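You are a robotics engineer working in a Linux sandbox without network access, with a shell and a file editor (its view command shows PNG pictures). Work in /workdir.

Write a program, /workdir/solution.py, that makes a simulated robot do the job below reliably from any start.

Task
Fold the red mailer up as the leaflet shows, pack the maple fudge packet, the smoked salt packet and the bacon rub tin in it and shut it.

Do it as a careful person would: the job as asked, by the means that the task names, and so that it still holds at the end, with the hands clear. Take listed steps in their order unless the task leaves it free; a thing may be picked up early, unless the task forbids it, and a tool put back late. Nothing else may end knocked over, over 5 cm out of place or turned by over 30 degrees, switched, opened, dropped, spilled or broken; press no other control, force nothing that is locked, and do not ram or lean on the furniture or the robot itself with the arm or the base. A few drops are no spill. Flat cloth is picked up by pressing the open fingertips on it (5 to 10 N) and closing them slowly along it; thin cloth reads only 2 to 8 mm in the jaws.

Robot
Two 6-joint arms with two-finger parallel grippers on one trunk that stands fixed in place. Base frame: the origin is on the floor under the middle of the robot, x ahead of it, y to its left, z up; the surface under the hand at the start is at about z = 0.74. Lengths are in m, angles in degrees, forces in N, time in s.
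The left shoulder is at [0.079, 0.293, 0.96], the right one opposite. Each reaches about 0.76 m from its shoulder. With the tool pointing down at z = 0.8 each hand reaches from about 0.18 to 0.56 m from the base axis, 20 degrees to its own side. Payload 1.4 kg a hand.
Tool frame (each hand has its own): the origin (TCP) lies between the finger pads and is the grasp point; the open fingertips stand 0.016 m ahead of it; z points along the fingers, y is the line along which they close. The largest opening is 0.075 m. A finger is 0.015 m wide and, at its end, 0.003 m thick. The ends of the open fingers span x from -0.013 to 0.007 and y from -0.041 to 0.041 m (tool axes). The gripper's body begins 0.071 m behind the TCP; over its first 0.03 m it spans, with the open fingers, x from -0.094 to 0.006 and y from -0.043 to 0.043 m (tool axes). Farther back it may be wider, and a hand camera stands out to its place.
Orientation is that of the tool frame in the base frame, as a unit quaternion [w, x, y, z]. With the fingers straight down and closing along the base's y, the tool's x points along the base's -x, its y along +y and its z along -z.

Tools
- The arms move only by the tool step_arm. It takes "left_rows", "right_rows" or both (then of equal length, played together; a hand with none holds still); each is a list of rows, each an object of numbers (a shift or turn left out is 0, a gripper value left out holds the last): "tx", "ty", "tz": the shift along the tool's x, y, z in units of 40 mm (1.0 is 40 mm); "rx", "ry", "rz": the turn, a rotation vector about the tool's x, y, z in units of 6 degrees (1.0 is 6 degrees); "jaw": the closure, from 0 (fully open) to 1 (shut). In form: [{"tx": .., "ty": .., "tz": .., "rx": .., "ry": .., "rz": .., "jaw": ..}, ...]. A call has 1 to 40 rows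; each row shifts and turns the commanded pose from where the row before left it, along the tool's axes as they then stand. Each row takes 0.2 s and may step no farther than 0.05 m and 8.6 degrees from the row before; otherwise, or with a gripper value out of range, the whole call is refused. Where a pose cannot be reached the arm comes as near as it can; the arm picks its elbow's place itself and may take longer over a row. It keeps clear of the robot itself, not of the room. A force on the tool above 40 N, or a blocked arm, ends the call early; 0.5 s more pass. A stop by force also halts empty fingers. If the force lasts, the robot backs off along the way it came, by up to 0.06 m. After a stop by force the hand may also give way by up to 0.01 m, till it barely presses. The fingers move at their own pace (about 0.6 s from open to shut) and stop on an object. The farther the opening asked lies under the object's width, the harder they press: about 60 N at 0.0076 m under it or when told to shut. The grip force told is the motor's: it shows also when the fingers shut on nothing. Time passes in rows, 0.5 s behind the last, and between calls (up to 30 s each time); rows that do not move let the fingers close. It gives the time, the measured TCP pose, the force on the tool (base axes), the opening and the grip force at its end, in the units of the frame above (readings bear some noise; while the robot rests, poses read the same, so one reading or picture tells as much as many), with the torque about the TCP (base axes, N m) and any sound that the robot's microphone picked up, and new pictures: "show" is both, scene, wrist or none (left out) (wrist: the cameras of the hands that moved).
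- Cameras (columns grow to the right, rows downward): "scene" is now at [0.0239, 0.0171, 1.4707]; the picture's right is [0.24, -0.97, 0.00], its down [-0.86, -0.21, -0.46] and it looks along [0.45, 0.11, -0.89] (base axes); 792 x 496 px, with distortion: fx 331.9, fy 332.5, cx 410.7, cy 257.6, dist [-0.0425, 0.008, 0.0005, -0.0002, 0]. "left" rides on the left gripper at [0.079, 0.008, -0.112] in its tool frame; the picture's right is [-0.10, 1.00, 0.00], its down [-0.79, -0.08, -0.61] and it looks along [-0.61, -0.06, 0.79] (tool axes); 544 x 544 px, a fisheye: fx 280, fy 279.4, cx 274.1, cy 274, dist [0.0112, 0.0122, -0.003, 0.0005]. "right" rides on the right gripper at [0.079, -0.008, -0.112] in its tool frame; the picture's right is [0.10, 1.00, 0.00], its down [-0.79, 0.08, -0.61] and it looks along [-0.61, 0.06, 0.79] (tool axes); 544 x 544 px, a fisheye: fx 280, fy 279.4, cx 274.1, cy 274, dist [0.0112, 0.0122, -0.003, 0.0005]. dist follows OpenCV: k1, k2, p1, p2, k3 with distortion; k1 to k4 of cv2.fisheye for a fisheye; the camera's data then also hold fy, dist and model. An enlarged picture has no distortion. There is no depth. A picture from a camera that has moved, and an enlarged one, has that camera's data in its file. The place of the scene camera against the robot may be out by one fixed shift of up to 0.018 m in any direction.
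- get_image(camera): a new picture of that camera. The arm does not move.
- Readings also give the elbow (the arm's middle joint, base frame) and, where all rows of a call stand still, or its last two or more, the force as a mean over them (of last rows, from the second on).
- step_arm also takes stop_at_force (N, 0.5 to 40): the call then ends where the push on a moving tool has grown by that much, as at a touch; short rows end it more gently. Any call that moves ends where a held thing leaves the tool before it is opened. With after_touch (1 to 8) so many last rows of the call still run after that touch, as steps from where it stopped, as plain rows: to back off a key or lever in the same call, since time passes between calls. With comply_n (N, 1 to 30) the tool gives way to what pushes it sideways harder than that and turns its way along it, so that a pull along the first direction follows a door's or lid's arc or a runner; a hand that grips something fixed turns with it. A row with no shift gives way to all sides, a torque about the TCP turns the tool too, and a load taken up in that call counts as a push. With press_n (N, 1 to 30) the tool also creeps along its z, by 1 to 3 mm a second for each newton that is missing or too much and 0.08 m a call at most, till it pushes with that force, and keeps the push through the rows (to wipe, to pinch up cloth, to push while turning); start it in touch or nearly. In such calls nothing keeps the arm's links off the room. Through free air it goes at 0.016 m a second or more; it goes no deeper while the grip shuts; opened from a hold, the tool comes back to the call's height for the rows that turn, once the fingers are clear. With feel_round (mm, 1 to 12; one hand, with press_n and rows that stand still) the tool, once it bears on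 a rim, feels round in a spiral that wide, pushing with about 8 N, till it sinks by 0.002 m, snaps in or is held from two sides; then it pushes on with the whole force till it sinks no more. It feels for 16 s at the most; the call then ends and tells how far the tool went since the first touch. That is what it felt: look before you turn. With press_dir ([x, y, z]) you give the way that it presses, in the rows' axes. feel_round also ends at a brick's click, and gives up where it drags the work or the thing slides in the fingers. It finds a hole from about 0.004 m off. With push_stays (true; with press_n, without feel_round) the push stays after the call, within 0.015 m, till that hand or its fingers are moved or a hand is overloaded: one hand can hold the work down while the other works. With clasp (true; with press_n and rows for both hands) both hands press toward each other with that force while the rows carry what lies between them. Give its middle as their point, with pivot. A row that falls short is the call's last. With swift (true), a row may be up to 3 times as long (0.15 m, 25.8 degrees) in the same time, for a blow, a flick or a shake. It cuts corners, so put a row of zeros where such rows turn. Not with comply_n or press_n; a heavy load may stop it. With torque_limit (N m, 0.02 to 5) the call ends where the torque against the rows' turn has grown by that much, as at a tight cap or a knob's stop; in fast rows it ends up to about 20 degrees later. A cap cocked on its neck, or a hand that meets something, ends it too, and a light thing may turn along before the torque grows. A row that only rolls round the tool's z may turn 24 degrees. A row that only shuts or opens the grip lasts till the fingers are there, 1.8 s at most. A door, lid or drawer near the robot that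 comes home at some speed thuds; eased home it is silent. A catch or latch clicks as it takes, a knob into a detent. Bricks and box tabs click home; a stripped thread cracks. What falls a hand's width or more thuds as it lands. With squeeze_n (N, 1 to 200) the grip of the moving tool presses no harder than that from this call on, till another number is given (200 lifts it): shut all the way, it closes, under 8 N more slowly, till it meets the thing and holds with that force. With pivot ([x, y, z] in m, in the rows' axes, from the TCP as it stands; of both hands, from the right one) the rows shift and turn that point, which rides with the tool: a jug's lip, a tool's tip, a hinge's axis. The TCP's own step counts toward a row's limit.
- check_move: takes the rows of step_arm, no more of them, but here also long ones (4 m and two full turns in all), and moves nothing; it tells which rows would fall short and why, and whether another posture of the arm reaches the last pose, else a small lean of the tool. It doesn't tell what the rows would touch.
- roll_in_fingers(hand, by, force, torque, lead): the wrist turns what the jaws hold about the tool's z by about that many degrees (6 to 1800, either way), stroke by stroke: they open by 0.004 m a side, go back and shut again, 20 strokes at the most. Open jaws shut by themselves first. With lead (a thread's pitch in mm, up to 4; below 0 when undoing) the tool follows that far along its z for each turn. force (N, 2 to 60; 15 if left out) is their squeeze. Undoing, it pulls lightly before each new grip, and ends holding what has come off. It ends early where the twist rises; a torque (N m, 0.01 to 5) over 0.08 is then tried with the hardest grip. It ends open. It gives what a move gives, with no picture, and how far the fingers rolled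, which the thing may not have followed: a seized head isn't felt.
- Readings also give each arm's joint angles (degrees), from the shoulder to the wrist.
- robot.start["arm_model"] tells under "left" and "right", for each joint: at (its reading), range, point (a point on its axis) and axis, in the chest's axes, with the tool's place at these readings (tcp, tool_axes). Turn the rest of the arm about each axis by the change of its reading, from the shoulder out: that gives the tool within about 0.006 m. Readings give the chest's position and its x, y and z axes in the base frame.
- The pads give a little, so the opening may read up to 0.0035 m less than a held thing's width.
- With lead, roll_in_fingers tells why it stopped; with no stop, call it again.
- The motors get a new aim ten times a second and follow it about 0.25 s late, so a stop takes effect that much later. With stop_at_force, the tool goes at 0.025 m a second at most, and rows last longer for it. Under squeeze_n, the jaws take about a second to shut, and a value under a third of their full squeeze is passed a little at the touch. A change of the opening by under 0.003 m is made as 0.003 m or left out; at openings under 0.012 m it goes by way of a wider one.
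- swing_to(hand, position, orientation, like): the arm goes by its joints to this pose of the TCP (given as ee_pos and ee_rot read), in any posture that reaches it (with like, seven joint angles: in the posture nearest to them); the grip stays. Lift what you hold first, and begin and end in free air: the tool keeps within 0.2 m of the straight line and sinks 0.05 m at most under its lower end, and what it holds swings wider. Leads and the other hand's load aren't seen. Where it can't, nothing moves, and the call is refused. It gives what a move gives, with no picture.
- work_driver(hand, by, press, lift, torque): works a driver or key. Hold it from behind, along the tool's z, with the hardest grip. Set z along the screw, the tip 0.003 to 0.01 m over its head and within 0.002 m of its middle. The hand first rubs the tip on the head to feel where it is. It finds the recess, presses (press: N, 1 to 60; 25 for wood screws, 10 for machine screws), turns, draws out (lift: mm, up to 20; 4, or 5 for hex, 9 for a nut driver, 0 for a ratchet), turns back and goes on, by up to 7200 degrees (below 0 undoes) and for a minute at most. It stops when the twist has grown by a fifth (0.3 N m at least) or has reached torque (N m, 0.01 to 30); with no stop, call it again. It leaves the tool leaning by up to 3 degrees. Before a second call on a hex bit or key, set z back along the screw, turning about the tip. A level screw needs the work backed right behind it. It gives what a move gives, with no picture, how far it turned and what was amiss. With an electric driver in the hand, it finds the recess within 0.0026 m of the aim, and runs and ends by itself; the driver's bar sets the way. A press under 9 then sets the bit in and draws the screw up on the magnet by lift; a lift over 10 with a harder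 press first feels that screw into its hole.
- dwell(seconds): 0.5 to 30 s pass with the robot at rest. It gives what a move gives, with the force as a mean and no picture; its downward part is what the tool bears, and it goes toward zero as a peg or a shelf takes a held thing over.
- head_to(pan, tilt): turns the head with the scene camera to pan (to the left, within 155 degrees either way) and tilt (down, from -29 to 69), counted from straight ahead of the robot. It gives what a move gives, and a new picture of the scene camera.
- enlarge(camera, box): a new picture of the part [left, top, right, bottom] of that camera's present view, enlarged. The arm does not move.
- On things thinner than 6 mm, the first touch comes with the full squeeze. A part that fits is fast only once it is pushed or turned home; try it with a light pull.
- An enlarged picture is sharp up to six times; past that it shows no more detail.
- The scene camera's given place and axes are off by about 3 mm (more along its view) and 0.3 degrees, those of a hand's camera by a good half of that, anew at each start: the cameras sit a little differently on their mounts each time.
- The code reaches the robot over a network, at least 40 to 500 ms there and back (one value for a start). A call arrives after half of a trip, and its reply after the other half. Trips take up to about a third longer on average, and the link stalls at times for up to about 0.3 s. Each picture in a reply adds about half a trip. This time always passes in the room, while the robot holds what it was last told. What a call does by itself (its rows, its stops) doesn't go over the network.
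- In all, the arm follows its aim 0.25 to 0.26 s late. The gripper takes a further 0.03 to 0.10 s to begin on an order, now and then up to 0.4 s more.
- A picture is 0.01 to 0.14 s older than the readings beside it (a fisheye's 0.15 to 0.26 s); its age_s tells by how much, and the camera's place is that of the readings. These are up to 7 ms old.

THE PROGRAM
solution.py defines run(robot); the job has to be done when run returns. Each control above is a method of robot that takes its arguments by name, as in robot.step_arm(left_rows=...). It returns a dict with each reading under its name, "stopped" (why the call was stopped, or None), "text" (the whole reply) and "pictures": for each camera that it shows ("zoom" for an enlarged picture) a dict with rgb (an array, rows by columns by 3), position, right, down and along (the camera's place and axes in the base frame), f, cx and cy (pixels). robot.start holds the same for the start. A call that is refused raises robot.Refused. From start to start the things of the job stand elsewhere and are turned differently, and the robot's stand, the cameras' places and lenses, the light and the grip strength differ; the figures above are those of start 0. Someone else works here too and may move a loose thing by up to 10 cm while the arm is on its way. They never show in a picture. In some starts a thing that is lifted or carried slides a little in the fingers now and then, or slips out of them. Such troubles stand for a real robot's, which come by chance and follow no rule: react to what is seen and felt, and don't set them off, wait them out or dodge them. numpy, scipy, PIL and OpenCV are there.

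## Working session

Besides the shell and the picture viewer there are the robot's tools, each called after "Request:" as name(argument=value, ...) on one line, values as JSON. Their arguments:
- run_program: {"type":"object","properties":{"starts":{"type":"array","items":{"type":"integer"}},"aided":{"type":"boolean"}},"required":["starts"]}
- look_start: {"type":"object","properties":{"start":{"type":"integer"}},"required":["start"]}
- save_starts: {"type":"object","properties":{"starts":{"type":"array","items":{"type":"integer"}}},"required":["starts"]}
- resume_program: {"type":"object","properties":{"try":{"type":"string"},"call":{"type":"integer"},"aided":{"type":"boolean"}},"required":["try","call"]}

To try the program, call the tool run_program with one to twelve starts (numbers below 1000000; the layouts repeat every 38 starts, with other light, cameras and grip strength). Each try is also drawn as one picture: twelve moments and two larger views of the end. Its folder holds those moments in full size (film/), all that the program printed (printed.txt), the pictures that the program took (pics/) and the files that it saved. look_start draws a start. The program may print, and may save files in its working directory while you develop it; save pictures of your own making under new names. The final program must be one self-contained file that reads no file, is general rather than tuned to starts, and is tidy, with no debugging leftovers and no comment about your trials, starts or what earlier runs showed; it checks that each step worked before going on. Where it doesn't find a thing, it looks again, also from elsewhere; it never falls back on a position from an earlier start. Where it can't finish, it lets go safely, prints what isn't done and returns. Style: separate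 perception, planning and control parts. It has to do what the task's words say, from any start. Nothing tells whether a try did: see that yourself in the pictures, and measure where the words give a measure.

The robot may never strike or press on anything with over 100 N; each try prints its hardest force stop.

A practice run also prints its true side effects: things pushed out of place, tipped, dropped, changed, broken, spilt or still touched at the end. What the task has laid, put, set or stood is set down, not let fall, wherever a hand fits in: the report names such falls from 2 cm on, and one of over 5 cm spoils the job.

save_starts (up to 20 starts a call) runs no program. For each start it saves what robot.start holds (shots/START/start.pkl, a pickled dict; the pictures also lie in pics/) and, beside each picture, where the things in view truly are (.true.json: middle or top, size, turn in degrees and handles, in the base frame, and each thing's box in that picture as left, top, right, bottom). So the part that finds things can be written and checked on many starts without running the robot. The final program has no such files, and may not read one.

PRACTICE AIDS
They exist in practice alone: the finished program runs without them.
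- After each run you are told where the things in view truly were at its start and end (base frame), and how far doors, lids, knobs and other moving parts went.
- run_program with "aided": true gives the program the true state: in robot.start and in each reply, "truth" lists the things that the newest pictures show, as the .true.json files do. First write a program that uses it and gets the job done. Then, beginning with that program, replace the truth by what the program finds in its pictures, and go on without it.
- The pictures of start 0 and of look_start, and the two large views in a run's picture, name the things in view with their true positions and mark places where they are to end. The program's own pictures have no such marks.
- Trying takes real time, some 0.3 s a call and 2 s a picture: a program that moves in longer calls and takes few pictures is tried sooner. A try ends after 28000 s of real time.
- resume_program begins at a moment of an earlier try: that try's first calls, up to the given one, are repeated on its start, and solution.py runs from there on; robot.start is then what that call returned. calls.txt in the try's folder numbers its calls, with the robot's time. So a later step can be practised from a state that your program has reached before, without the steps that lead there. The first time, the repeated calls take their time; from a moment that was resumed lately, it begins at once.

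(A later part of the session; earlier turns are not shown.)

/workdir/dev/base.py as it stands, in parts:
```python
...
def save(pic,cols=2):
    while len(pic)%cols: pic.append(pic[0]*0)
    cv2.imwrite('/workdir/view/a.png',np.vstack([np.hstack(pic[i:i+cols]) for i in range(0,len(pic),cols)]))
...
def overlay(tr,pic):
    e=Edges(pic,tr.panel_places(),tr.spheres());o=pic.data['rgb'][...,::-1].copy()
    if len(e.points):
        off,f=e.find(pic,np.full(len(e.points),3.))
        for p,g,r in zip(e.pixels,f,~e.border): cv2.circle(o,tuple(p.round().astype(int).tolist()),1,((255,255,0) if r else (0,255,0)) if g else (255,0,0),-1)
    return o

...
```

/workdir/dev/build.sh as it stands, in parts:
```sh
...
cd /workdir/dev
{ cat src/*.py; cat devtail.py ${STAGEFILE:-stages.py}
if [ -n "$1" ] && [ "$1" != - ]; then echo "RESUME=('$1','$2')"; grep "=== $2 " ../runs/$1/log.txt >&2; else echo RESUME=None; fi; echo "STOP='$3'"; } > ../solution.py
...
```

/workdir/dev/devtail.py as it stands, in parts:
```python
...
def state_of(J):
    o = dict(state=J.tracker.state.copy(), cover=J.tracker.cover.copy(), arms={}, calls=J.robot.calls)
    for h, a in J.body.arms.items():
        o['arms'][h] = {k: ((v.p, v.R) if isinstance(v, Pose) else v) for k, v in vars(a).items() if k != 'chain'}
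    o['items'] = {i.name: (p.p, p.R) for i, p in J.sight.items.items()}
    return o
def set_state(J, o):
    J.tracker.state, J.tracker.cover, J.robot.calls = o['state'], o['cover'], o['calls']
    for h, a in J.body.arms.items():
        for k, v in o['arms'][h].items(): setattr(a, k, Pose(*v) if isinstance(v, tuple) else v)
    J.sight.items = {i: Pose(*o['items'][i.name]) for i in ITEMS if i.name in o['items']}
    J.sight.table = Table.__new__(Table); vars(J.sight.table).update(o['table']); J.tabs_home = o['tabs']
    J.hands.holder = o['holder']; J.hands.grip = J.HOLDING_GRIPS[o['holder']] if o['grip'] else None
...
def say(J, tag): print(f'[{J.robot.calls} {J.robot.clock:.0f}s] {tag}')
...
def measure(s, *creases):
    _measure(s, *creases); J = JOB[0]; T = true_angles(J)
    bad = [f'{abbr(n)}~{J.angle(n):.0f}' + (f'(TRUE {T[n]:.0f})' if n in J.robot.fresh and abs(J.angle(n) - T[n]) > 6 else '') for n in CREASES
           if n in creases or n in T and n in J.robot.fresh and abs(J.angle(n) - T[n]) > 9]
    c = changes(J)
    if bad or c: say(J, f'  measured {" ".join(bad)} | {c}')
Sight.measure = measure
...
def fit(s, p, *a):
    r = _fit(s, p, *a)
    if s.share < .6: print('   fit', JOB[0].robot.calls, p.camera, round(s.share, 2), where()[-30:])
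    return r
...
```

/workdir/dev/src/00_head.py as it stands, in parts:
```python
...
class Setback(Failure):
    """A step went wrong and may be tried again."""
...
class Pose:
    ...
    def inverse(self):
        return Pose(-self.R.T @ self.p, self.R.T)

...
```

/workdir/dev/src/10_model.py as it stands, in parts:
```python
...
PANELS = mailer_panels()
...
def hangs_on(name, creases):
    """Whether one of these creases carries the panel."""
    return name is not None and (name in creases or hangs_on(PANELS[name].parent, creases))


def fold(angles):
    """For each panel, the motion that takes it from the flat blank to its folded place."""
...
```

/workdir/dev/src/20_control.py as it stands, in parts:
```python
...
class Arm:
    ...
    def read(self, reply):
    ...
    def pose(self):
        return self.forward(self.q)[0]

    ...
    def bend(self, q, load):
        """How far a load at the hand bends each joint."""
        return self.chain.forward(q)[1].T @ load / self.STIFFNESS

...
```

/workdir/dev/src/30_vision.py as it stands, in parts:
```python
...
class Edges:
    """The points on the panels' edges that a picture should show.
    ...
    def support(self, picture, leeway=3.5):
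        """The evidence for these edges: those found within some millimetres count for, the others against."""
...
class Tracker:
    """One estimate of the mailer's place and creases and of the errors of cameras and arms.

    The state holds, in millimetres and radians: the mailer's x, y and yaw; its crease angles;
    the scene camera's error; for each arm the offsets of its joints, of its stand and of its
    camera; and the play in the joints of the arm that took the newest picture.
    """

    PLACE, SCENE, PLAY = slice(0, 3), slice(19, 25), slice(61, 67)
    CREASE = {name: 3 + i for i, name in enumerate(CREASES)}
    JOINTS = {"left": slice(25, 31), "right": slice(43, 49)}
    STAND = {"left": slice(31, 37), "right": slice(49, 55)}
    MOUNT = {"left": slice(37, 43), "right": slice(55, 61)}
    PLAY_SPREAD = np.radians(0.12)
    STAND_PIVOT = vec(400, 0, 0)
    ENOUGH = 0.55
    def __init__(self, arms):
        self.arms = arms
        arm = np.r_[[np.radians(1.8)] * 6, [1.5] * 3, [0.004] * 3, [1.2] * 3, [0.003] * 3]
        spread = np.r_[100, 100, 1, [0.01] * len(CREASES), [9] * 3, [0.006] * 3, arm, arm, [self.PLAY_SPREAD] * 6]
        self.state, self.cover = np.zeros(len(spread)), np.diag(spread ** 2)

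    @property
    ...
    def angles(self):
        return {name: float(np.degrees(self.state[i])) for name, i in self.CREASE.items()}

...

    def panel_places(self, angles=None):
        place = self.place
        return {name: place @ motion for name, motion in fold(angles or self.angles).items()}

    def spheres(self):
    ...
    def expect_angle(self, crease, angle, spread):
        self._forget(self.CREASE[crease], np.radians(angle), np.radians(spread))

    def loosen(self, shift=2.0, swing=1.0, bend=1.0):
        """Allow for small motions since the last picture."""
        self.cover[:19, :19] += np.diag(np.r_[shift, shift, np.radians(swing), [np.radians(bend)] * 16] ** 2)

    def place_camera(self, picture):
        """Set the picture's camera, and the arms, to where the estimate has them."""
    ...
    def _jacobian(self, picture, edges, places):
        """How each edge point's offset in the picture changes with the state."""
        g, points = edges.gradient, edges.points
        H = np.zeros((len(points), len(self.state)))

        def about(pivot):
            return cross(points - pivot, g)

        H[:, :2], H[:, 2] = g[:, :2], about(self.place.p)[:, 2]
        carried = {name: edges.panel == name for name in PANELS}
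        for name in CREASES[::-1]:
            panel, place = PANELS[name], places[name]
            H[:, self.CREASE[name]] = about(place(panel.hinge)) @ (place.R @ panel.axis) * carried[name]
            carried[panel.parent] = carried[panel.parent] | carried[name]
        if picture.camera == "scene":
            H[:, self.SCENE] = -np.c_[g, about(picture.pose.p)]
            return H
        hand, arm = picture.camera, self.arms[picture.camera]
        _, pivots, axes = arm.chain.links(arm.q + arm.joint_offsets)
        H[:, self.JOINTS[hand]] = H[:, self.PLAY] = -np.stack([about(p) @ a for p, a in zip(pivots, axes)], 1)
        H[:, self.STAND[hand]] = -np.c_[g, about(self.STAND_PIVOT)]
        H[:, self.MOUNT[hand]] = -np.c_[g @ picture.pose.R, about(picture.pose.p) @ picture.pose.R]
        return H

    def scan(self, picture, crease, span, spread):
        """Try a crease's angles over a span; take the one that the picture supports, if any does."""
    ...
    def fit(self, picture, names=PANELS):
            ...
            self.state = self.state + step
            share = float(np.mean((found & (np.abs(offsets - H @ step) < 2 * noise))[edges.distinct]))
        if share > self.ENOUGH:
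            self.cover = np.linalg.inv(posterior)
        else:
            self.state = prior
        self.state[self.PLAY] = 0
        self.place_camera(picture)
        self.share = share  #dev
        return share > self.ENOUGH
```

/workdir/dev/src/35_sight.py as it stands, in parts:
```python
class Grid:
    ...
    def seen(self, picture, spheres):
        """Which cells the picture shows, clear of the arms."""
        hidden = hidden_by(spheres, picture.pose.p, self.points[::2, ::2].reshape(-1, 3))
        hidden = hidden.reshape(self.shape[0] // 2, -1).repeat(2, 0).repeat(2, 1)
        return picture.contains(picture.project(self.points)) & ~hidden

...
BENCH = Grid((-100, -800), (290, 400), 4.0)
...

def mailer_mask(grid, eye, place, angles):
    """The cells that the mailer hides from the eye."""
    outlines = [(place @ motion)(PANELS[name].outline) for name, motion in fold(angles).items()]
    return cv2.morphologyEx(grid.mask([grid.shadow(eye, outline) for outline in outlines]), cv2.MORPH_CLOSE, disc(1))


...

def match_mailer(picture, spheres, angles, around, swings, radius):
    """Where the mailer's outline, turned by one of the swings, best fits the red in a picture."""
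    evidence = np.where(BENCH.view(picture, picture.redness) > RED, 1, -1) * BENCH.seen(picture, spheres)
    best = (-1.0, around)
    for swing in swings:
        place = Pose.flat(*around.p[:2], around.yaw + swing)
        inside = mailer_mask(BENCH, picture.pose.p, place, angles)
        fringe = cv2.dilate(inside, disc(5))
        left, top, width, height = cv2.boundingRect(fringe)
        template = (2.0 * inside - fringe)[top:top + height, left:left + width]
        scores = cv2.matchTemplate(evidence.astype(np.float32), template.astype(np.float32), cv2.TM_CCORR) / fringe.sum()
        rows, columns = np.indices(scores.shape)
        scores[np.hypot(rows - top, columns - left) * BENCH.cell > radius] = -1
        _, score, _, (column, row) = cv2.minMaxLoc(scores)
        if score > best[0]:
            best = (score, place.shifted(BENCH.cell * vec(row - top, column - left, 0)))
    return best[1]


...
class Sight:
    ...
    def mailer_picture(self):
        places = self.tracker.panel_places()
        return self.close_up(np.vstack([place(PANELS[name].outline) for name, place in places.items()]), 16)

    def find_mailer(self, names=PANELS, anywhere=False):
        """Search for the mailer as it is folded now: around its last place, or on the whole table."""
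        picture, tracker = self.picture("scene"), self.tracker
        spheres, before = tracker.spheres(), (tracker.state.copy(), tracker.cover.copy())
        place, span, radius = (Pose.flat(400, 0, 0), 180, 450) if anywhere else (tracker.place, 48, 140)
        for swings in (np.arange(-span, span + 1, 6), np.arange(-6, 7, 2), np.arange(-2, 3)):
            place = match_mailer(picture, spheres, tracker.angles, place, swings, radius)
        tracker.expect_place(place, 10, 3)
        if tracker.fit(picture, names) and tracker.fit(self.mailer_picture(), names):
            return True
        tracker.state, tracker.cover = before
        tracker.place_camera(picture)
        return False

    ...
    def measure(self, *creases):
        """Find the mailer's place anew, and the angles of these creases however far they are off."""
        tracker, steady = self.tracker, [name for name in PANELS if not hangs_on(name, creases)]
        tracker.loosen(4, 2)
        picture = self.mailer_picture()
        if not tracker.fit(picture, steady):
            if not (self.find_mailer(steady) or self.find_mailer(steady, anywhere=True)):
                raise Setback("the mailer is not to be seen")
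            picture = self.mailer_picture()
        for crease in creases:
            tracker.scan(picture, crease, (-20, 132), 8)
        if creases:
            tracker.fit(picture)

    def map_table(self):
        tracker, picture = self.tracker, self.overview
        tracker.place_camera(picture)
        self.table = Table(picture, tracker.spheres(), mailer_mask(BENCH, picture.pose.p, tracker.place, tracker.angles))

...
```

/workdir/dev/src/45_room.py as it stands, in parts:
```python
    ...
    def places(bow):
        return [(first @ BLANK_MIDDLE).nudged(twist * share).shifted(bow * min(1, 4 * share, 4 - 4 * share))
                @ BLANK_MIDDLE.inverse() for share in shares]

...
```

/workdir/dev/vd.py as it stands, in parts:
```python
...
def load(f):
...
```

```bash
cd /workdir; for d in $(ls -d runs/* | tail -2); do echo "#### $d"; grep -v '~~~\|^    ' $d/log.txt | cut -c1-200; done
```

```text
#### runs/051_start17
=== survey call 5
[6 8s]   measured fw~-2 | at[456.   2. -93.   0.]
[6 8s] raise the front wall
[10 8s] clear the table
[10 8s] park maple fudge packet [578. 214.   0.] 133 -> [368. 376.   0.] 130
   journey left 1 -2 [23. 23.]
[24 34s] clear the table
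[24 34s] park smoked salt packet [460. 336.   0.] 122 -> [476. 352.   0.] 180
   journey left 1 -2 [16. 23.]
[38 57s] bite grip 1 70 ease 16
[42 64s] bite -1.1
[49 79s] bite 9.1
[57 99s] bite 26.9
[65 120s] bite 63.8
[68 125s]   measured fw~67 | fw=65 at[465.  -1. -93.   0.]
=== front call 68
[69 125s]   measured fw~67 bw~1 | 
[69 125s] raise the back wall
[78 138s] carried 1 32 4 to [400.   0.   0.] -112
[79 138s]   measured  | fw=89 at[ 386.    2. -111.    0.]
[81 142s]   overbent: fw=143 lfe=-11 rfe=-11 lerr[-3.  4.  5.]
[84 154s]   measured  | fw=91 lfe=-7 rfe=-7 at[ 379.    3. -111.    0.]
[89 164s]   tipped: fw=86 bw=32 low=4 at[ 387.    0. -111.   32.]
   fit 97 scene 0.56 fold_back_wall>measured
[97 187s]   measured fw~100 bw~-3 | bw=10 low=1 at[ 377.    1. -110.   10.]
[97 187s] raise the back wall
   fit 103 right 0.39 all>shift_mailer>pinch>come_to
   fit 105 scene 0.57 all>shift_mailer>pinch>come_to
   fit 105 right 0.39 all>shift_mailer>pinch>come_to
[108 199s] carried 1 32 2 to [400.   0.   0.] -112
[109 199s]   measured fw~92(TRUE 82) bw~-2(TRUE 11) | fw=82 at[ 382.    0. -111.    8.]
[111 204s]   overbent: fw=124 bw=18 row=3 at[ 404.   -6. -113.   18.] rerr[-3.  6. 28.]
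   fit 114 scene 0.48 rt_back_wall>crease_front_wall
   fit 115 scene 0.58 rt_back_wall>crease_front_wall
   fit 116 scene 0.47 rt_back_wall>crease_front_wall
   fit 117 scene 0.59 rt_back_wall>crease_front_wall
   fit 118 scene 0.48 rt_back_wall>crease_front_wall
While trying to raise the back wall: the mailer is not to be seen
   fit 121 scene 0.57 fold_back_wall>measured
[121 222s]   measured fw~101 bw~-5 | fw=86 bw=12 row=0 at[ 378.  -11. -112.   11.]
[121 222s] raise the back wall
   fit 127 right 0.26 all>shift_mailer>pinch>come_to
   fit 129 right 0.4 all>shift_mailer>pinch>come_to
[132 234s] carried 1 32 2 to [400.   0.   0.] -112
[133 234s]   measured fw~92(TRUE 81) bw~-3(TRUE 12) | fw=81 at[ 386.   -8. -113.    9.]
[135 239s]   overbent: fw=124 bw=18 row=3 at[ 409.  -16. -115.   18.] lerr[ 4. -5. -1.] rerr[-4.  7. 27.]
   fit 138 scene 0.5 rt_back_wall>crease_front_wall
   fit 140 scene 0.52 rt_back_wall>crease_front_wall
   fit 142 scene 0.5 rt_back_wall>crease_front_wall
While trying to raise the back wall: the mailer is not to be seen
   fit 145 scene 0.52 fold_back_wall>measured
   fit 147 scene 0.55 fold_back_wall>measured
[148 257s]   measured fw~100 bw~-7 | fw=86 bw=12 row=0 at[ 382.  -20. -113.   11.]
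[148 257s] raise the back wall
   fit 154 right 0.42 all>shift_mailer>pinch>come_to
   fit 156 right 0.47 all>shift_mailer>pinch>come_to
[159 271s] carried 1 32 2 to [400.   0.   0.] -112
[160 271s]   measured fw~91(TRUE 79) bw~-5(TRUE 12) | fw=79 at[ 389.   -5. -113.   10.]
[162 276s]   overbent: fw=122 bw=21 row=4 at[ 414.   -9. -114.   21.] lerr[ 4. -6. -1.] rerr[-6.  6. 32.]
   fit 165 scene 0.5 rt_back_wall>crease_front_wall
   fit 167 scene 0.55 rt_back_wall>crease_front_wall
[168 288s]   measured bw~-5(TRUE 12) | fw=91 bw=12 row=1 at[ 386.  -16. -113.    2.]
   fit 170 left 0.2 >start_back_wall>press>come_to
   fit 172 scene 0.57 >start_back_wall>press>come_to
   fit 172 left 0.18 >start_back_wall>press>come_to
[175 299s]   tipped: fw=73 bw=43 at[ 401.  -23. -113.   43.]
   fit 183 scene 0.48 fold_back_wall>measured
   fit 184 scene 0.58 fold_back_wall>measured
   fit 185 scene 0.42 fold_back_wall>measured
   fit 186 scene 0.59 fold_back_wall>measured
   fit 187 scene 0.4 fold_back_wall>measured
While trying to raise the back wall: the mailer is not to be seen
   fit 188 scene 0.48 fold_back_wall>measured
   fit 189 scene 0.58 fold_back_wall>measured
   fit 190 scene 0.4 fold_back_wall>measured
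   fit 191 scene 0.59 fold_back_wall>measured
   fit 192 scene 0.4 fold_back_wall>measured
While trying to raise the back wall: the mailer is not to be seen
   fit 193 scene 0.5 fold_back_wall>measured
   fit 195 scene 0.41 fold_back_wall>measured
   fit 197 scene 0.41 fold_back_wall>measured
While trying to raise the back wall: the mailer is not to be seen
   fit 198 scene 0.5 fold_back_wall>measured
   fit 200 scene 0.4 fold_back_wall>measured
   fit 202 scene 0.41 fold_back_wall>measured
While trying to raise the back wall: the mailer is not to be seen
   fit 203 scene 0.52 fold_back_wall>measured
   fit 205 scene 0.41 fold_back_wall>measured
   fit 206 scene 0.59 fold_back_wall>measured
   fit 207 scene 0.4 fold_back_wall>measured
While trying to raise the back wall: the mailer is not to be seen
FAILURE could not raise the back wall
[208 321s]   end real 896 cpu 27: fw=84 bw=19 at[ 384.  -21. -113.   19.]
#### runs/051_start8
=== survey call 5
[6 7s]   measured fw~-1 | at[445. -13. -60.   0.]
[6 7s] raise the front wall
[10 7s] clear the table
[10 7s] park smoked salt packet [498. 310.   0.] 42 -> [488. 340.   0.] 0
   journey left 1 -2 [23. 23.]
[24 34s] bite grip -1 -70 ease 30
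[28 42s] bite -0.2
[35 58s] bite 8.3
[43 78s] bite 11.5
[51 98s] bite 27.0
   fit 59 left 0.3 ld_front_wall>raise_front_wall
[61 120s] bite 52.8
[64 126s]   measured fw~53 | fw=54 at[458.  12. -62.   0.]
=== front call 64
[65 126s]   measured fw~53 bw~-0 | 
[65 126s] raise the back wall
[74 143s] carried 1 32 7 to [400.   0.   0.] -112
[75 143s]   measured  | fw=88 at[ 424.    3. -111.    0.]
[77 147s]   overbent: fw=142 lfe=-10 rfe=-10 at[ 428.    9. -111.    1.] rerr[-3.  4.  5.]
[80 160s]   measured  | fw=94 lfe=-6 rfe=-6 at[ 418.   10. -110.    0.]
[85 170s]   tipped: fw=87 bw=32 low=5 at[ 426.    8. -110.   32.] lerr[  1. -13.  -9.]
   fit 93 scene 0.59 fold_back_wall>measured
[93 193s]   measured fw~99 bw~-3 | bw=10 low=1 at[ 421.   12. -109.   10.]
[93 193s] raise the back wall
   fit 99 right 0.49 all>shift_mailer>pinch>come_to
   fit 101 scene 0.59 all>shift_mailer>pinch>come_to
   fit 101 right 0.39 all>shift_mailer>pinch>come_to
[104 207s] carried 1 32 2 to [400.   0.   0.] -112
[105 207s]   measured bw~0(TRUE 11) | fw=84 at[ 414.   -1. -111.    6.]
[107 212s]   overbent: fw=126 bw=18 row=3 at[ 436.   -6. -112.   18.] rerr[-3.  2. 20.]
   fit 110 scene 0.51 rt_back_wall>crease_front_wall
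   fit 112 scene 0.48 rt_back_wall>crease_front_wall
   fit 114 scene 0.48 rt_back_wall>crease_front_wall
While trying to raise the back wall: the mailer is not to be seen
   fit 117 scene 0.57 fold_back_wall>measured
[117 231s]   measured fw~100 bw~-6 | fw=86 bw=12 row=0 at[ 411.  -11. -111.   11.]
[117 231s] raise the back wall
   fit 123 right 0.42 all>shift_mailer>pinch>come_to
   fit 125 scene 0.58 all>shift_mailer>pinch>come_to
   fit 125 right 0.39 all>shift_mailer>pinch>come_to
[128 246s] carried 1 32 2 to [400.   0.   0.] -112
[129 246s]   measured fw~91(TRUE 82) bw~-3(TRUE 11) | fw=82 at[ 415.    0. -111.    8.]
[131 250s]   overbent: fw=126 bw=16 row=3 at[ 437.   -7. -112.   16.] rerr[-0.  3. 18.]
   fit 134 scene 0.56 rt_back_wall>crease_front_wall
[134 263s]   measured bw~-3(TRUE 12) | fw=92 bw=12 at[ 409.  -10. -111.    2.]
   fit 136 left 0.46 >start_back_wall>press>come_to
   fit 138 scene 0.54 >start_back_wall>press>come_to
[141 274s]   tipped: fw=73 bw=44 low=4 at[ 425.  -16. -111.   44.]
   fit 149 scene 0.52 fold_back_wall>measured
   fit 151 scene 0.42 fold_back_wall>measured
   fit 152 scene 0.58 fold_back_wall>measured
   fit 153 scene 0.42 fold_back_wall>measured
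While trying to raise the back wall: the mailer is not to be seen
   fit 154 scene 0.51 fold_back_wall>measured
   fit 155 scene 0.58 fold_back_wall>measured
   fit 156 scene 0.42 fold_back_wall>measured
   fit 158 scene 0.42 fold_back_wall>measured
While trying to raise the back wall: the mailer is not to be seen
   fit 159 scene 0.52 fold_back_wall>measured
   fit 160 scene 0.59 fold_back_wall>measured
   fit 161 scene 0.42 fold_back_wall>measured
   fit 162 scene 0.58 fold_back_wall>measured
   fit 163 scene 0.41 fold_back_wall>measured
While trying to raise the back wall: the mailer is not to be seen
   fit 164 scene 0.51 fold_back_wall>measured
   fit 165 scene 0.59 fold_back_wall>measured
   fit 166 scene 0.42 fold_back_wall>measured
   fit 168 scene 0.43 fold_back_wall>measured
While trying to raise the back wall: the mailer is not to be seen
   fit 169 scene 0.51 fold_back_wall>measured
   fit 170 scene 0.58 fold_back_wall>measured
   fit 171 scene 0.42 fold_back_wall>measured
   fit 173 scene 0.42 fold_back_wall>measured
While trying to raise the back wall: the mailer is not to be seen
   fit 174 scene 0.5 fold_back_wall>measured
   fit 176 scene 0.43 fold_back_wall>measured
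   fit 178 scene 0.42 fold_back_wall>measured
While trying to raise the back wall: the mailer is not to be seen
FAILURE could not raise the back wall
[179 297s]   end real 831 cpu 23: fw=84 bw=18 low=1 at[ 409.  -13. -110.   19.]
```

```bash
cd /workdir/dev; cat vd.py; cat v1.py; cat base.py | head -60
```

```text
exec(open('/workdir/dev/base.py').read())
def load(f):
    o=pickle.load(open(f,'rb'));n=int(f.split('_start')[1].split('/')[0])%38
    st=pickle.load(open(f'/workdir/shots/{n}/start.pkl','rb'));arms={h:Arm(h,st) for h in HANDS}
    for h,a in arms.items():
        for k,v in o['state']['arms'][h].items(): setattr(a,k,Pose(*v) if isinstance(v,tuple) else v)
    tr=Tracker(arms);tr.state,tr.cover=o['state']['state'].copy(),o['state']['cover'].copy()
    if o['data']['rgb'].ndim<3: o['data']['rgb']=cv2.imdecode(o['data']['rgb'],1)
    p=Picture(o['camera'],o['data']);tr.place_camera(p)
    return tr,p,{k:t['now'] for k,t in o['truth'].items() if k in PANELS and 'now' in t}
exec(open('/workdir/dev/vd.py').read())
import sys,time
# wide scans from wrong starting values
def test(f,creases,wrong):
    tr,p,T=load(f)
    for n,v in T.items(): tr.expect_angle(n,v,2)
    for c,w in zip(creases,wrong): tr.expect_angle(c,w,8)
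    tr.loosen();t=time.time()
    s0=tr.fit(p,[n for n in PANELS if not hangs_on(n,creases)])
    for c in creases: tr.scan(p,c,(-20,130),8)
    sc=[tr.angles[c] for c in creases];s1=tr.fit(p)
    print(f[-22:],p.camera,f'{s0:.2f} {s1:.2f}',' '.join(f'{short(c)} true {T.get(c,-99):.0f} scan {a:.0f} fit {tr.angles[c]:.0f} |' for c,a in zip(creases,sc)),f'{time.time()-t:.1f}s')
    return overlay(tr,p)
if __name__=='__main__':
  R='/workdir/runs/036_start17/p%03d.pkl';ims=[]
  ims.append(test(R%82,['front wall','back wall'],[88,45]))
  ims.append(test(R%99,['right back ear'],[95]))
  ims.append(test(R%120,['right back ear','right front ear'],[0,0]))
  ims.append(test(R%153,['left back ear','left front ear'],[40,40]))
  test(R%115,['right front ear'],[0]);test(R%134,['left back ear'],[0]);test(R%142,['left back ear'],[0]);test(R%150,['left front ear'],[0])
  for k in (93,101,109,128,136,144):
    tr,p,T=load(R%k); c={93:'right back ear',101:'right back ear',109:'right front ear',128:'left back ear',136:'left back ear',144:'left front ear'}[k];test(R%k,[c],[T[c]+45])
  save(ims)
import pickle,glob
for _f in ('00_head','10_model','20_control'): exec(open(f'/workdir/dev/src/{_f}.py').read())
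exec(open('/workdir/dev/geom.py').read())
np.set_printoptions(precision=1,suppress=True,linewidth=200)
START=pickle.load(open('/workdir/shots/17/start.pkl','rb'));ARMS={h:Arm(h,START) for h in HANDS}
def pointing(lx,ly,cam):
    z=unit([np.tan(np.radians(lx)),np.tan(np.radians(ly)),-1]);x=vec(cos(cam),sin(cam),0);x=unit(x-Z*(x@z)/z[2]);return np.stack([x,cross(z,x),z],1)
def ev(title,xc,angles,yc=0,yaw=-90,pic=None,**hands):
    box=Pose.flat(xc,yc,yaw);qs={};ws={};s=title+': '
    for h,(p,R,w) in hands.items():
        qs[h],m=ARMS[h].solve(box@Pose(p,R));ws[h]=w;s+=f'{h[0]} {np.degrees(qs[h]).round().astype(int)}'+(f' MISS {m:.0f} ' if m>1 else ' ')
    o=clear(ARMS,qs,ws,box,angles);print(s,' '.join(f'{k}={v:.0f}' for k,v in o.items() if v<(100 if k=='hands' else 12)))
    if pic is not None: pic.append(draw(ARMS,qs,ws,box,angles,title))
def save(pic,cols=2):
    while len(pic)%cols: pic.append(pic[0]*0)
    cv2.imwrite('/workdir/view/a.png',np.vstack([np.hstack(pic[i:i+cols]) for i in range(0,len(pic),cols)]))
for _f in sorted(glob.glob('/workdir/dev/src/3*.py')): exec(open(_f).read())
import json
def truth_of(n):
    o={}
    for f in glob.glob(f'/workdir/shots/{n}/pics/*.true.json'):
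        j=json.load(open(f))
        for t in (j if isinstance(j,list) else j['things']): o[t['name']]=t
    return o
def overlay(tr,pic):
    e=Edges(pic,tr.panel_places(),tr.spheres());o=pic.data['rgb'][...,::-1].copy()
    if len(e.points):
        off,f=e.find(pic,np.full(len(e.points),3.))
        for p,g,r in zip(e.pixels,f,~e.border): cv2.circle(o,tuple(p.round().astype(int).tolist()),1,((255,255,0) if r else (0,255,0)) if g else (255,0,0),-1)
    return o

exec(open('/workdir/dev/src/40_paths.py').read());exec(open('/workdir/dev/src/45_room.py').read())
def E2(title,angles,xcs=(335,400),pic=None,yc=0,dyaw=0,tilt=None,lim=14,**ways):
    """ways: left=Way,right=Way in the box frame"""
    s=title+':'
    for xc in xcs:
        box=Pose.flat(xc,yc,-90+dyaw);qs={};ws={};s+=f'  [{xc}]'
        for h,w in ways.items():
            w=w.seen_from(box);qs[h]=ARMS[h].solve(w.pose)[0];ws[h]=w.width or 0;w.width=ws[h];s+=f' {h[0]}{ARMS[h].ease([w],-99):.0f}'
        b=box if tilt is None else box@tilt
        o=clear(ARMS,qs,ws,b,angles,tipfree=12);s+=' '+' '.join(f'{k}={v:.0f}' for k,v in o.items() if v<(40 if k in('hands','arms') else lim) and 'lim' not in k)
    print(s)
    if pic is not None: pic.append(draw(ARMS,qs,ws,b,angles,title))
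import itertools
def S2(title,options,cases,hand,xcs=(335,410),dyaw=0,touch=(),top=5,yc=0):
    """cases(*option) -> list of (angles, Way, other Way or None); maximise the least margin"""
    res=[];oth='left' if hand=='right' else 'right'
    for opt in itertools.product(*options):
        worst=(99,'');cut=res[top-1][0] if len(res)>=top else -99
        for xc in xcs:
            box=Pose.flat(xc,yc,-90+dyaw)
            for i,(A,w,o) in enumerate(cases(*opt)):
                w=w.seen_from(box);w.width=w.width or 0;worst=min(worst,(ARMS[hand].ease([w],-99),f'{i}ease'))
                if worst[0]<cut: break
                qs={hand:ARMS[hand].solve(w.pose)[0]};ws={hand:w.width}
                if o: qs[oth]=ARMS[oth].solve(box@o.pose)[0];ws[oth]=o.width or 0
                for k,v in clear(ARMS,qs,ws,box,A,tipfree=16).items():
                    if k=='hands': v=(v-8)*.8
                    elif k=='arms': v=v*.8+5
                    elif k[0]!=hand[0] or 'lim' in k: continue
```

```bash
cd /workdir/dev; python - <<'E'
def sub(p,a,b,n=1):
    s=open(p).read(); assert s.count(a)>=1,(p,a); assert n==0 or s.count(a)==n,(p,a,s.count(a)); open(p,'w').write(s.replace(a,b))
V='src/30_vision.py'; S='src/35_sight.py'
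sub(V,"""    camera; and the play in the joints of the arm that took the newest picture.
    \"\"\"
""","""    camera; and the play in the joints of the arm that took the newest picture. While the back
    wall is only slightly bent, the mailer may be tipped: it then rests on its lid.
    \"\"\"
""")
sub(V,"""        self.state, self.cover = np.zeros(len(spread)), np.diag(spread ** 2)
""","""        self.state, self.cover, self.tipped = np.zeros(len(spread)), np.diag(spread ** 2), False
""")
sub(V,"""    def panel_places(self, angles=None):
        place = self.place
        return {name: place @ motion for name, motion in fold(angles or self.angles).items()}
""","""    def panel_places(self, angles=None, place=None):
        motions, place = fold(angles or self.angles), place or self.place
        if self.tipped:
            place = place @ motions["back wall"].inverse()
        return {name: place @ motion for name, motion in motions.items()}

    def steady(self, creases):
        \"\"\"The panels that stay in their places when these creases bend.\"\"\"
        if self.tipped and "back wall" in creases:
            return [name for name in PANELS if hangs_on(name, ["back wall"])]
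        return [name for name in PANELS if not hangs_on(name, creases)]

    def snapshot(self):
        return self.state.copy(), self.cover.copy(), self.tipped

    def restore(self, snapshot):
        self.state, self.cover, self.tipped = snapshot[0].copy(), snapshot[1].copy(), snapshot[2]
""")
sub(V,"""            H[:, self.CREASE[name]] = about(place(panel.hinge)) @ (place.R @ panel.axis) * carried[name]
""","""            moved = carried[name] - float(self.tipped and name == "back wall")
            H[:, self.CREASE[name]] = about(place(panel.hinge)) @ (place.R @ panel.axis) * moved
""")
sub(V,"""        self.share = share  #dev
        return share > self.ENOUGH
""","""        self.share = share  #dev
        return share > self.ENOUGH

    def measure(self, picture, creases):
        \"\"\"Fit the mailer's place, and the angles of these creases however far they are off.\"\"\"
        before, fits = self.snapshot(), []
        may_rock = "back wall" in creases and self.angles["back wall"] < 60 and self.angles["front wall"] > 60
        for tipped in (False, True) if may_rock else (self.tipped,):
            self.restore(before)
            self.tipped = tipped
            if self.fit(picture, self.steady(creases)):
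                for crease in creases:
                    self.scan(picture, crease, (-20 * (crease != "back wall"), 132), 8)
                if creases:
                    self.fit(picture)
                fits.append((Edges(picture, self.panel_places(), self.spheres()).support(picture), self.snapshot()))
        self.restore(max(fits, key=lambda fit: fit[0])[1] if fits else before)
        self.place_camera(picture)
        self.fits = [round(fit[0]) for fit in fits]  #dev
        return bool(fits)
""")
sub(S,"""def mailer_mask(grid, eye, place, angles):
    \"\"\"The cells that the mailer hides from the eye.\"\"\"
    outlines = [(place @ motion)(PANELS[name].outline) for name, motion in fold(angles).items()]
""","""def mailer_mask(grid, eye, places):
    \"\"\"The cells that the mailer's panels at these places hide from the eye.\"\"\"
    outlines = [place(PANELS[name].outline) for name, place in places.items()]
""")
sub(S,"def match_mailer(picture, spheres, angles, around, swings, radius):","def match_mailer(picture, tracker, around, swings, radius):")
sub(S,"* BENCH.seen(picture, spheres)\n    best = (-1.0, around)","* BENCH.seen(picture, tracker.spheres())\n    best = (-1.0, around)")
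sub(S,"mailer_mask(BENCH, picture.pose.p, place, angles)","mailer_mask(BENCH, picture.pose.p, tracker.panel_places(place=place))")
sub(S,"""    def find_mailer(self, names=PANELS, anywhere=False):
        \"\"\"Search for the mailer as it is folded now: around its last place, or on the whole table.\"\"\"
        picture, tracker = self.picture("scene"), self.tracker
        spheres, before = tracker.spheres(), (tracker.state.copy(), tracker.cover.copy())
""","""    def find_mailer(self, creases=(), anywhere=False):
        \"\"\"Search for the mailer, around its last place or on the whole table. Some creases may have moved.\"\"\"
        picture, tracker = self.picture("scene"), self.tracker
        before = tracker.snapshot()
""")
sub(S,"match_mailer(picture, spheres, tracker.angles, place, swings, radius)","match_mailer(picture, tracker, place, swings, radius)")
sub(S,"""        if tracker.fit(picture, names) and tracker.fit(self.mailer_picture(), names):
            return True
        tracker.state, tracker.cover = before
""","""        if tracker.fit(picture, tracker.steady(creases)) and tracker.measure(self.mailer_picture(), creases):
            return True
        tracker.restore(before)
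""")
sub(S,"""        tracker, steady = self.tracker, [name for name in PANELS if not hangs_on(name, creases)]
        tracker.loosen(4, 2)
        picture = self.mailer_picture()
        if not tracker.fit(picture, steady):
            if not (self.find_mailer(steady) or self.find_mailer(steady, anywhere=True)):
                raise Setback("the mailer is not to be seen")
            picture = self.mailer_picture()
        for crease in creases:
            tracker.scan(picture, crease, (-20, 132), 8)
        if creases:
            tracker.fit(picture)
""","""        self.tracker.loosen(4, 2)
        if not (self.tracker.measure(self.mailer_picture(), creases) or self.find_mailer(creases)
                or self.find_mailer(creases, anywhere=True)):
            raise Setback("the mailer is not to be seen")
""")
sub(S,"mailer_mask(BENCH, picture.pose.p, tracker.place, tracker.angles)","mailer_mask(BENCH, picture.pose.p, tracker.panel_places())")
D='devtail.py'
sub(D,"o = dict(state=J.tracker.state.copy(),","o = dict(tipped=J.tracker.tipped, state=J.tracker.state.copy(),")
sub(D,"J.tracker.state, J.tracker.cover, J.robot.calls = o['state'], o['cover'], o['calls']","J.tracker.state, J.tracker.cover, J.robot.calls, J.tracker.tipped = o['state'], o['cover'], o['calls'], o.get('tipped', False)")
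sub(D,"""say(J, f'  measured {" ".join(bad)} | {c}')""","""say(J, f'  measured {" ".join(bad)}{" tipped" * J.tracker.tipped} | {c}')""")
sub('vd.py',"    if o['data']","    tr.tipped=o['state'].get('tipped',False)\n    if o['data']")
open('sub.py','w').write('''def sub(p,a,b,n=1):
    p={'H':'00_head','M':'10_model','C':'20_control','V':'30_vision','S':'35_sight','P':'40_paths','R':'45_room','A':'50_hands','J':'60_job'}.get(p,p)
    if p[0].isdigit(): p=f'src/{p}.py'
    p='/workdir/dev/'+p
    s=open(p).read(); assert s.count(a)>=1,(p,a); assert n==0 or s.count(a)==n,(p,a,s.count(a)); open(p,'w').write(s.replace(a,b))
''')
E
cat > v3.py <<'E'
exec(open('/workdir/dev/vd.py').read())
import time
ims=[]
for f in ('051_start17/p069','051_start17/p097','051_start8/p093','051_start17/p121','051_start17/p183','051_start8/p149'):
    tr,p,T=load(f'/workdir/runs/{f}.pkl');t=time.time()
    tr.expect_angle('back wall',12,5)
    if 'p069' not in f: tr.expect_angle('front wall',89,5)
    r=tr.measure(p,['back wall','front wall'])
    print(f,r,tr.fits,tr.tipped,round(tr.share,2),{k:round(tr.angles[k]) for k in('front wall','back wall')},{k:round(T[k]) for k in('front wall','back wall')},tr.place.p,round(time.time()-t,1))
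    ims.append(overlay(tr,p))
save(ims)
E
OMP_NUM_THREADS=1 python v3.py
```

```text
051_start17/p069 True [471, 471] True 0.99 {'front wall': 68, 'back wall': -1} {'front wall': 65, 'back wall': 0} [480.1  -1.5   0. ] 1.4
051_start17/p097 True [298, 452] True 0.88 {'front wall': 89, 'back wall': 9} {'front wall': 86, 'back wall': 10} [387.4   3.2   0. ] 1.4
051_start8/p093 True [323, 463] True 0.9 {'front wall': 89, 'back wall': 8} {'front wall': 86, 'back wall': 10} [407.4  10.1   0. ] 1.4
051_start17/p121 True [303, 455] True 0.88 {'front wall': 89, 'back wall': 10} {'front wall': 86, 'back wall': 12} [387.6  -8.7   0. ] 1.3
051_start17/p183 True [465] True 0.9 {'front wall': 88, 'back wall': 17} {'front wall': 84, 'back wall': 19} [391.3 -16.    0. ] 0.7
051_start8/p149 True [469] True 0.91 {'front wall': 88, 'back wall': 17} {'front wall': 84, 'back wall': 18} [392.8 -13.3   0. ] 0.7
```

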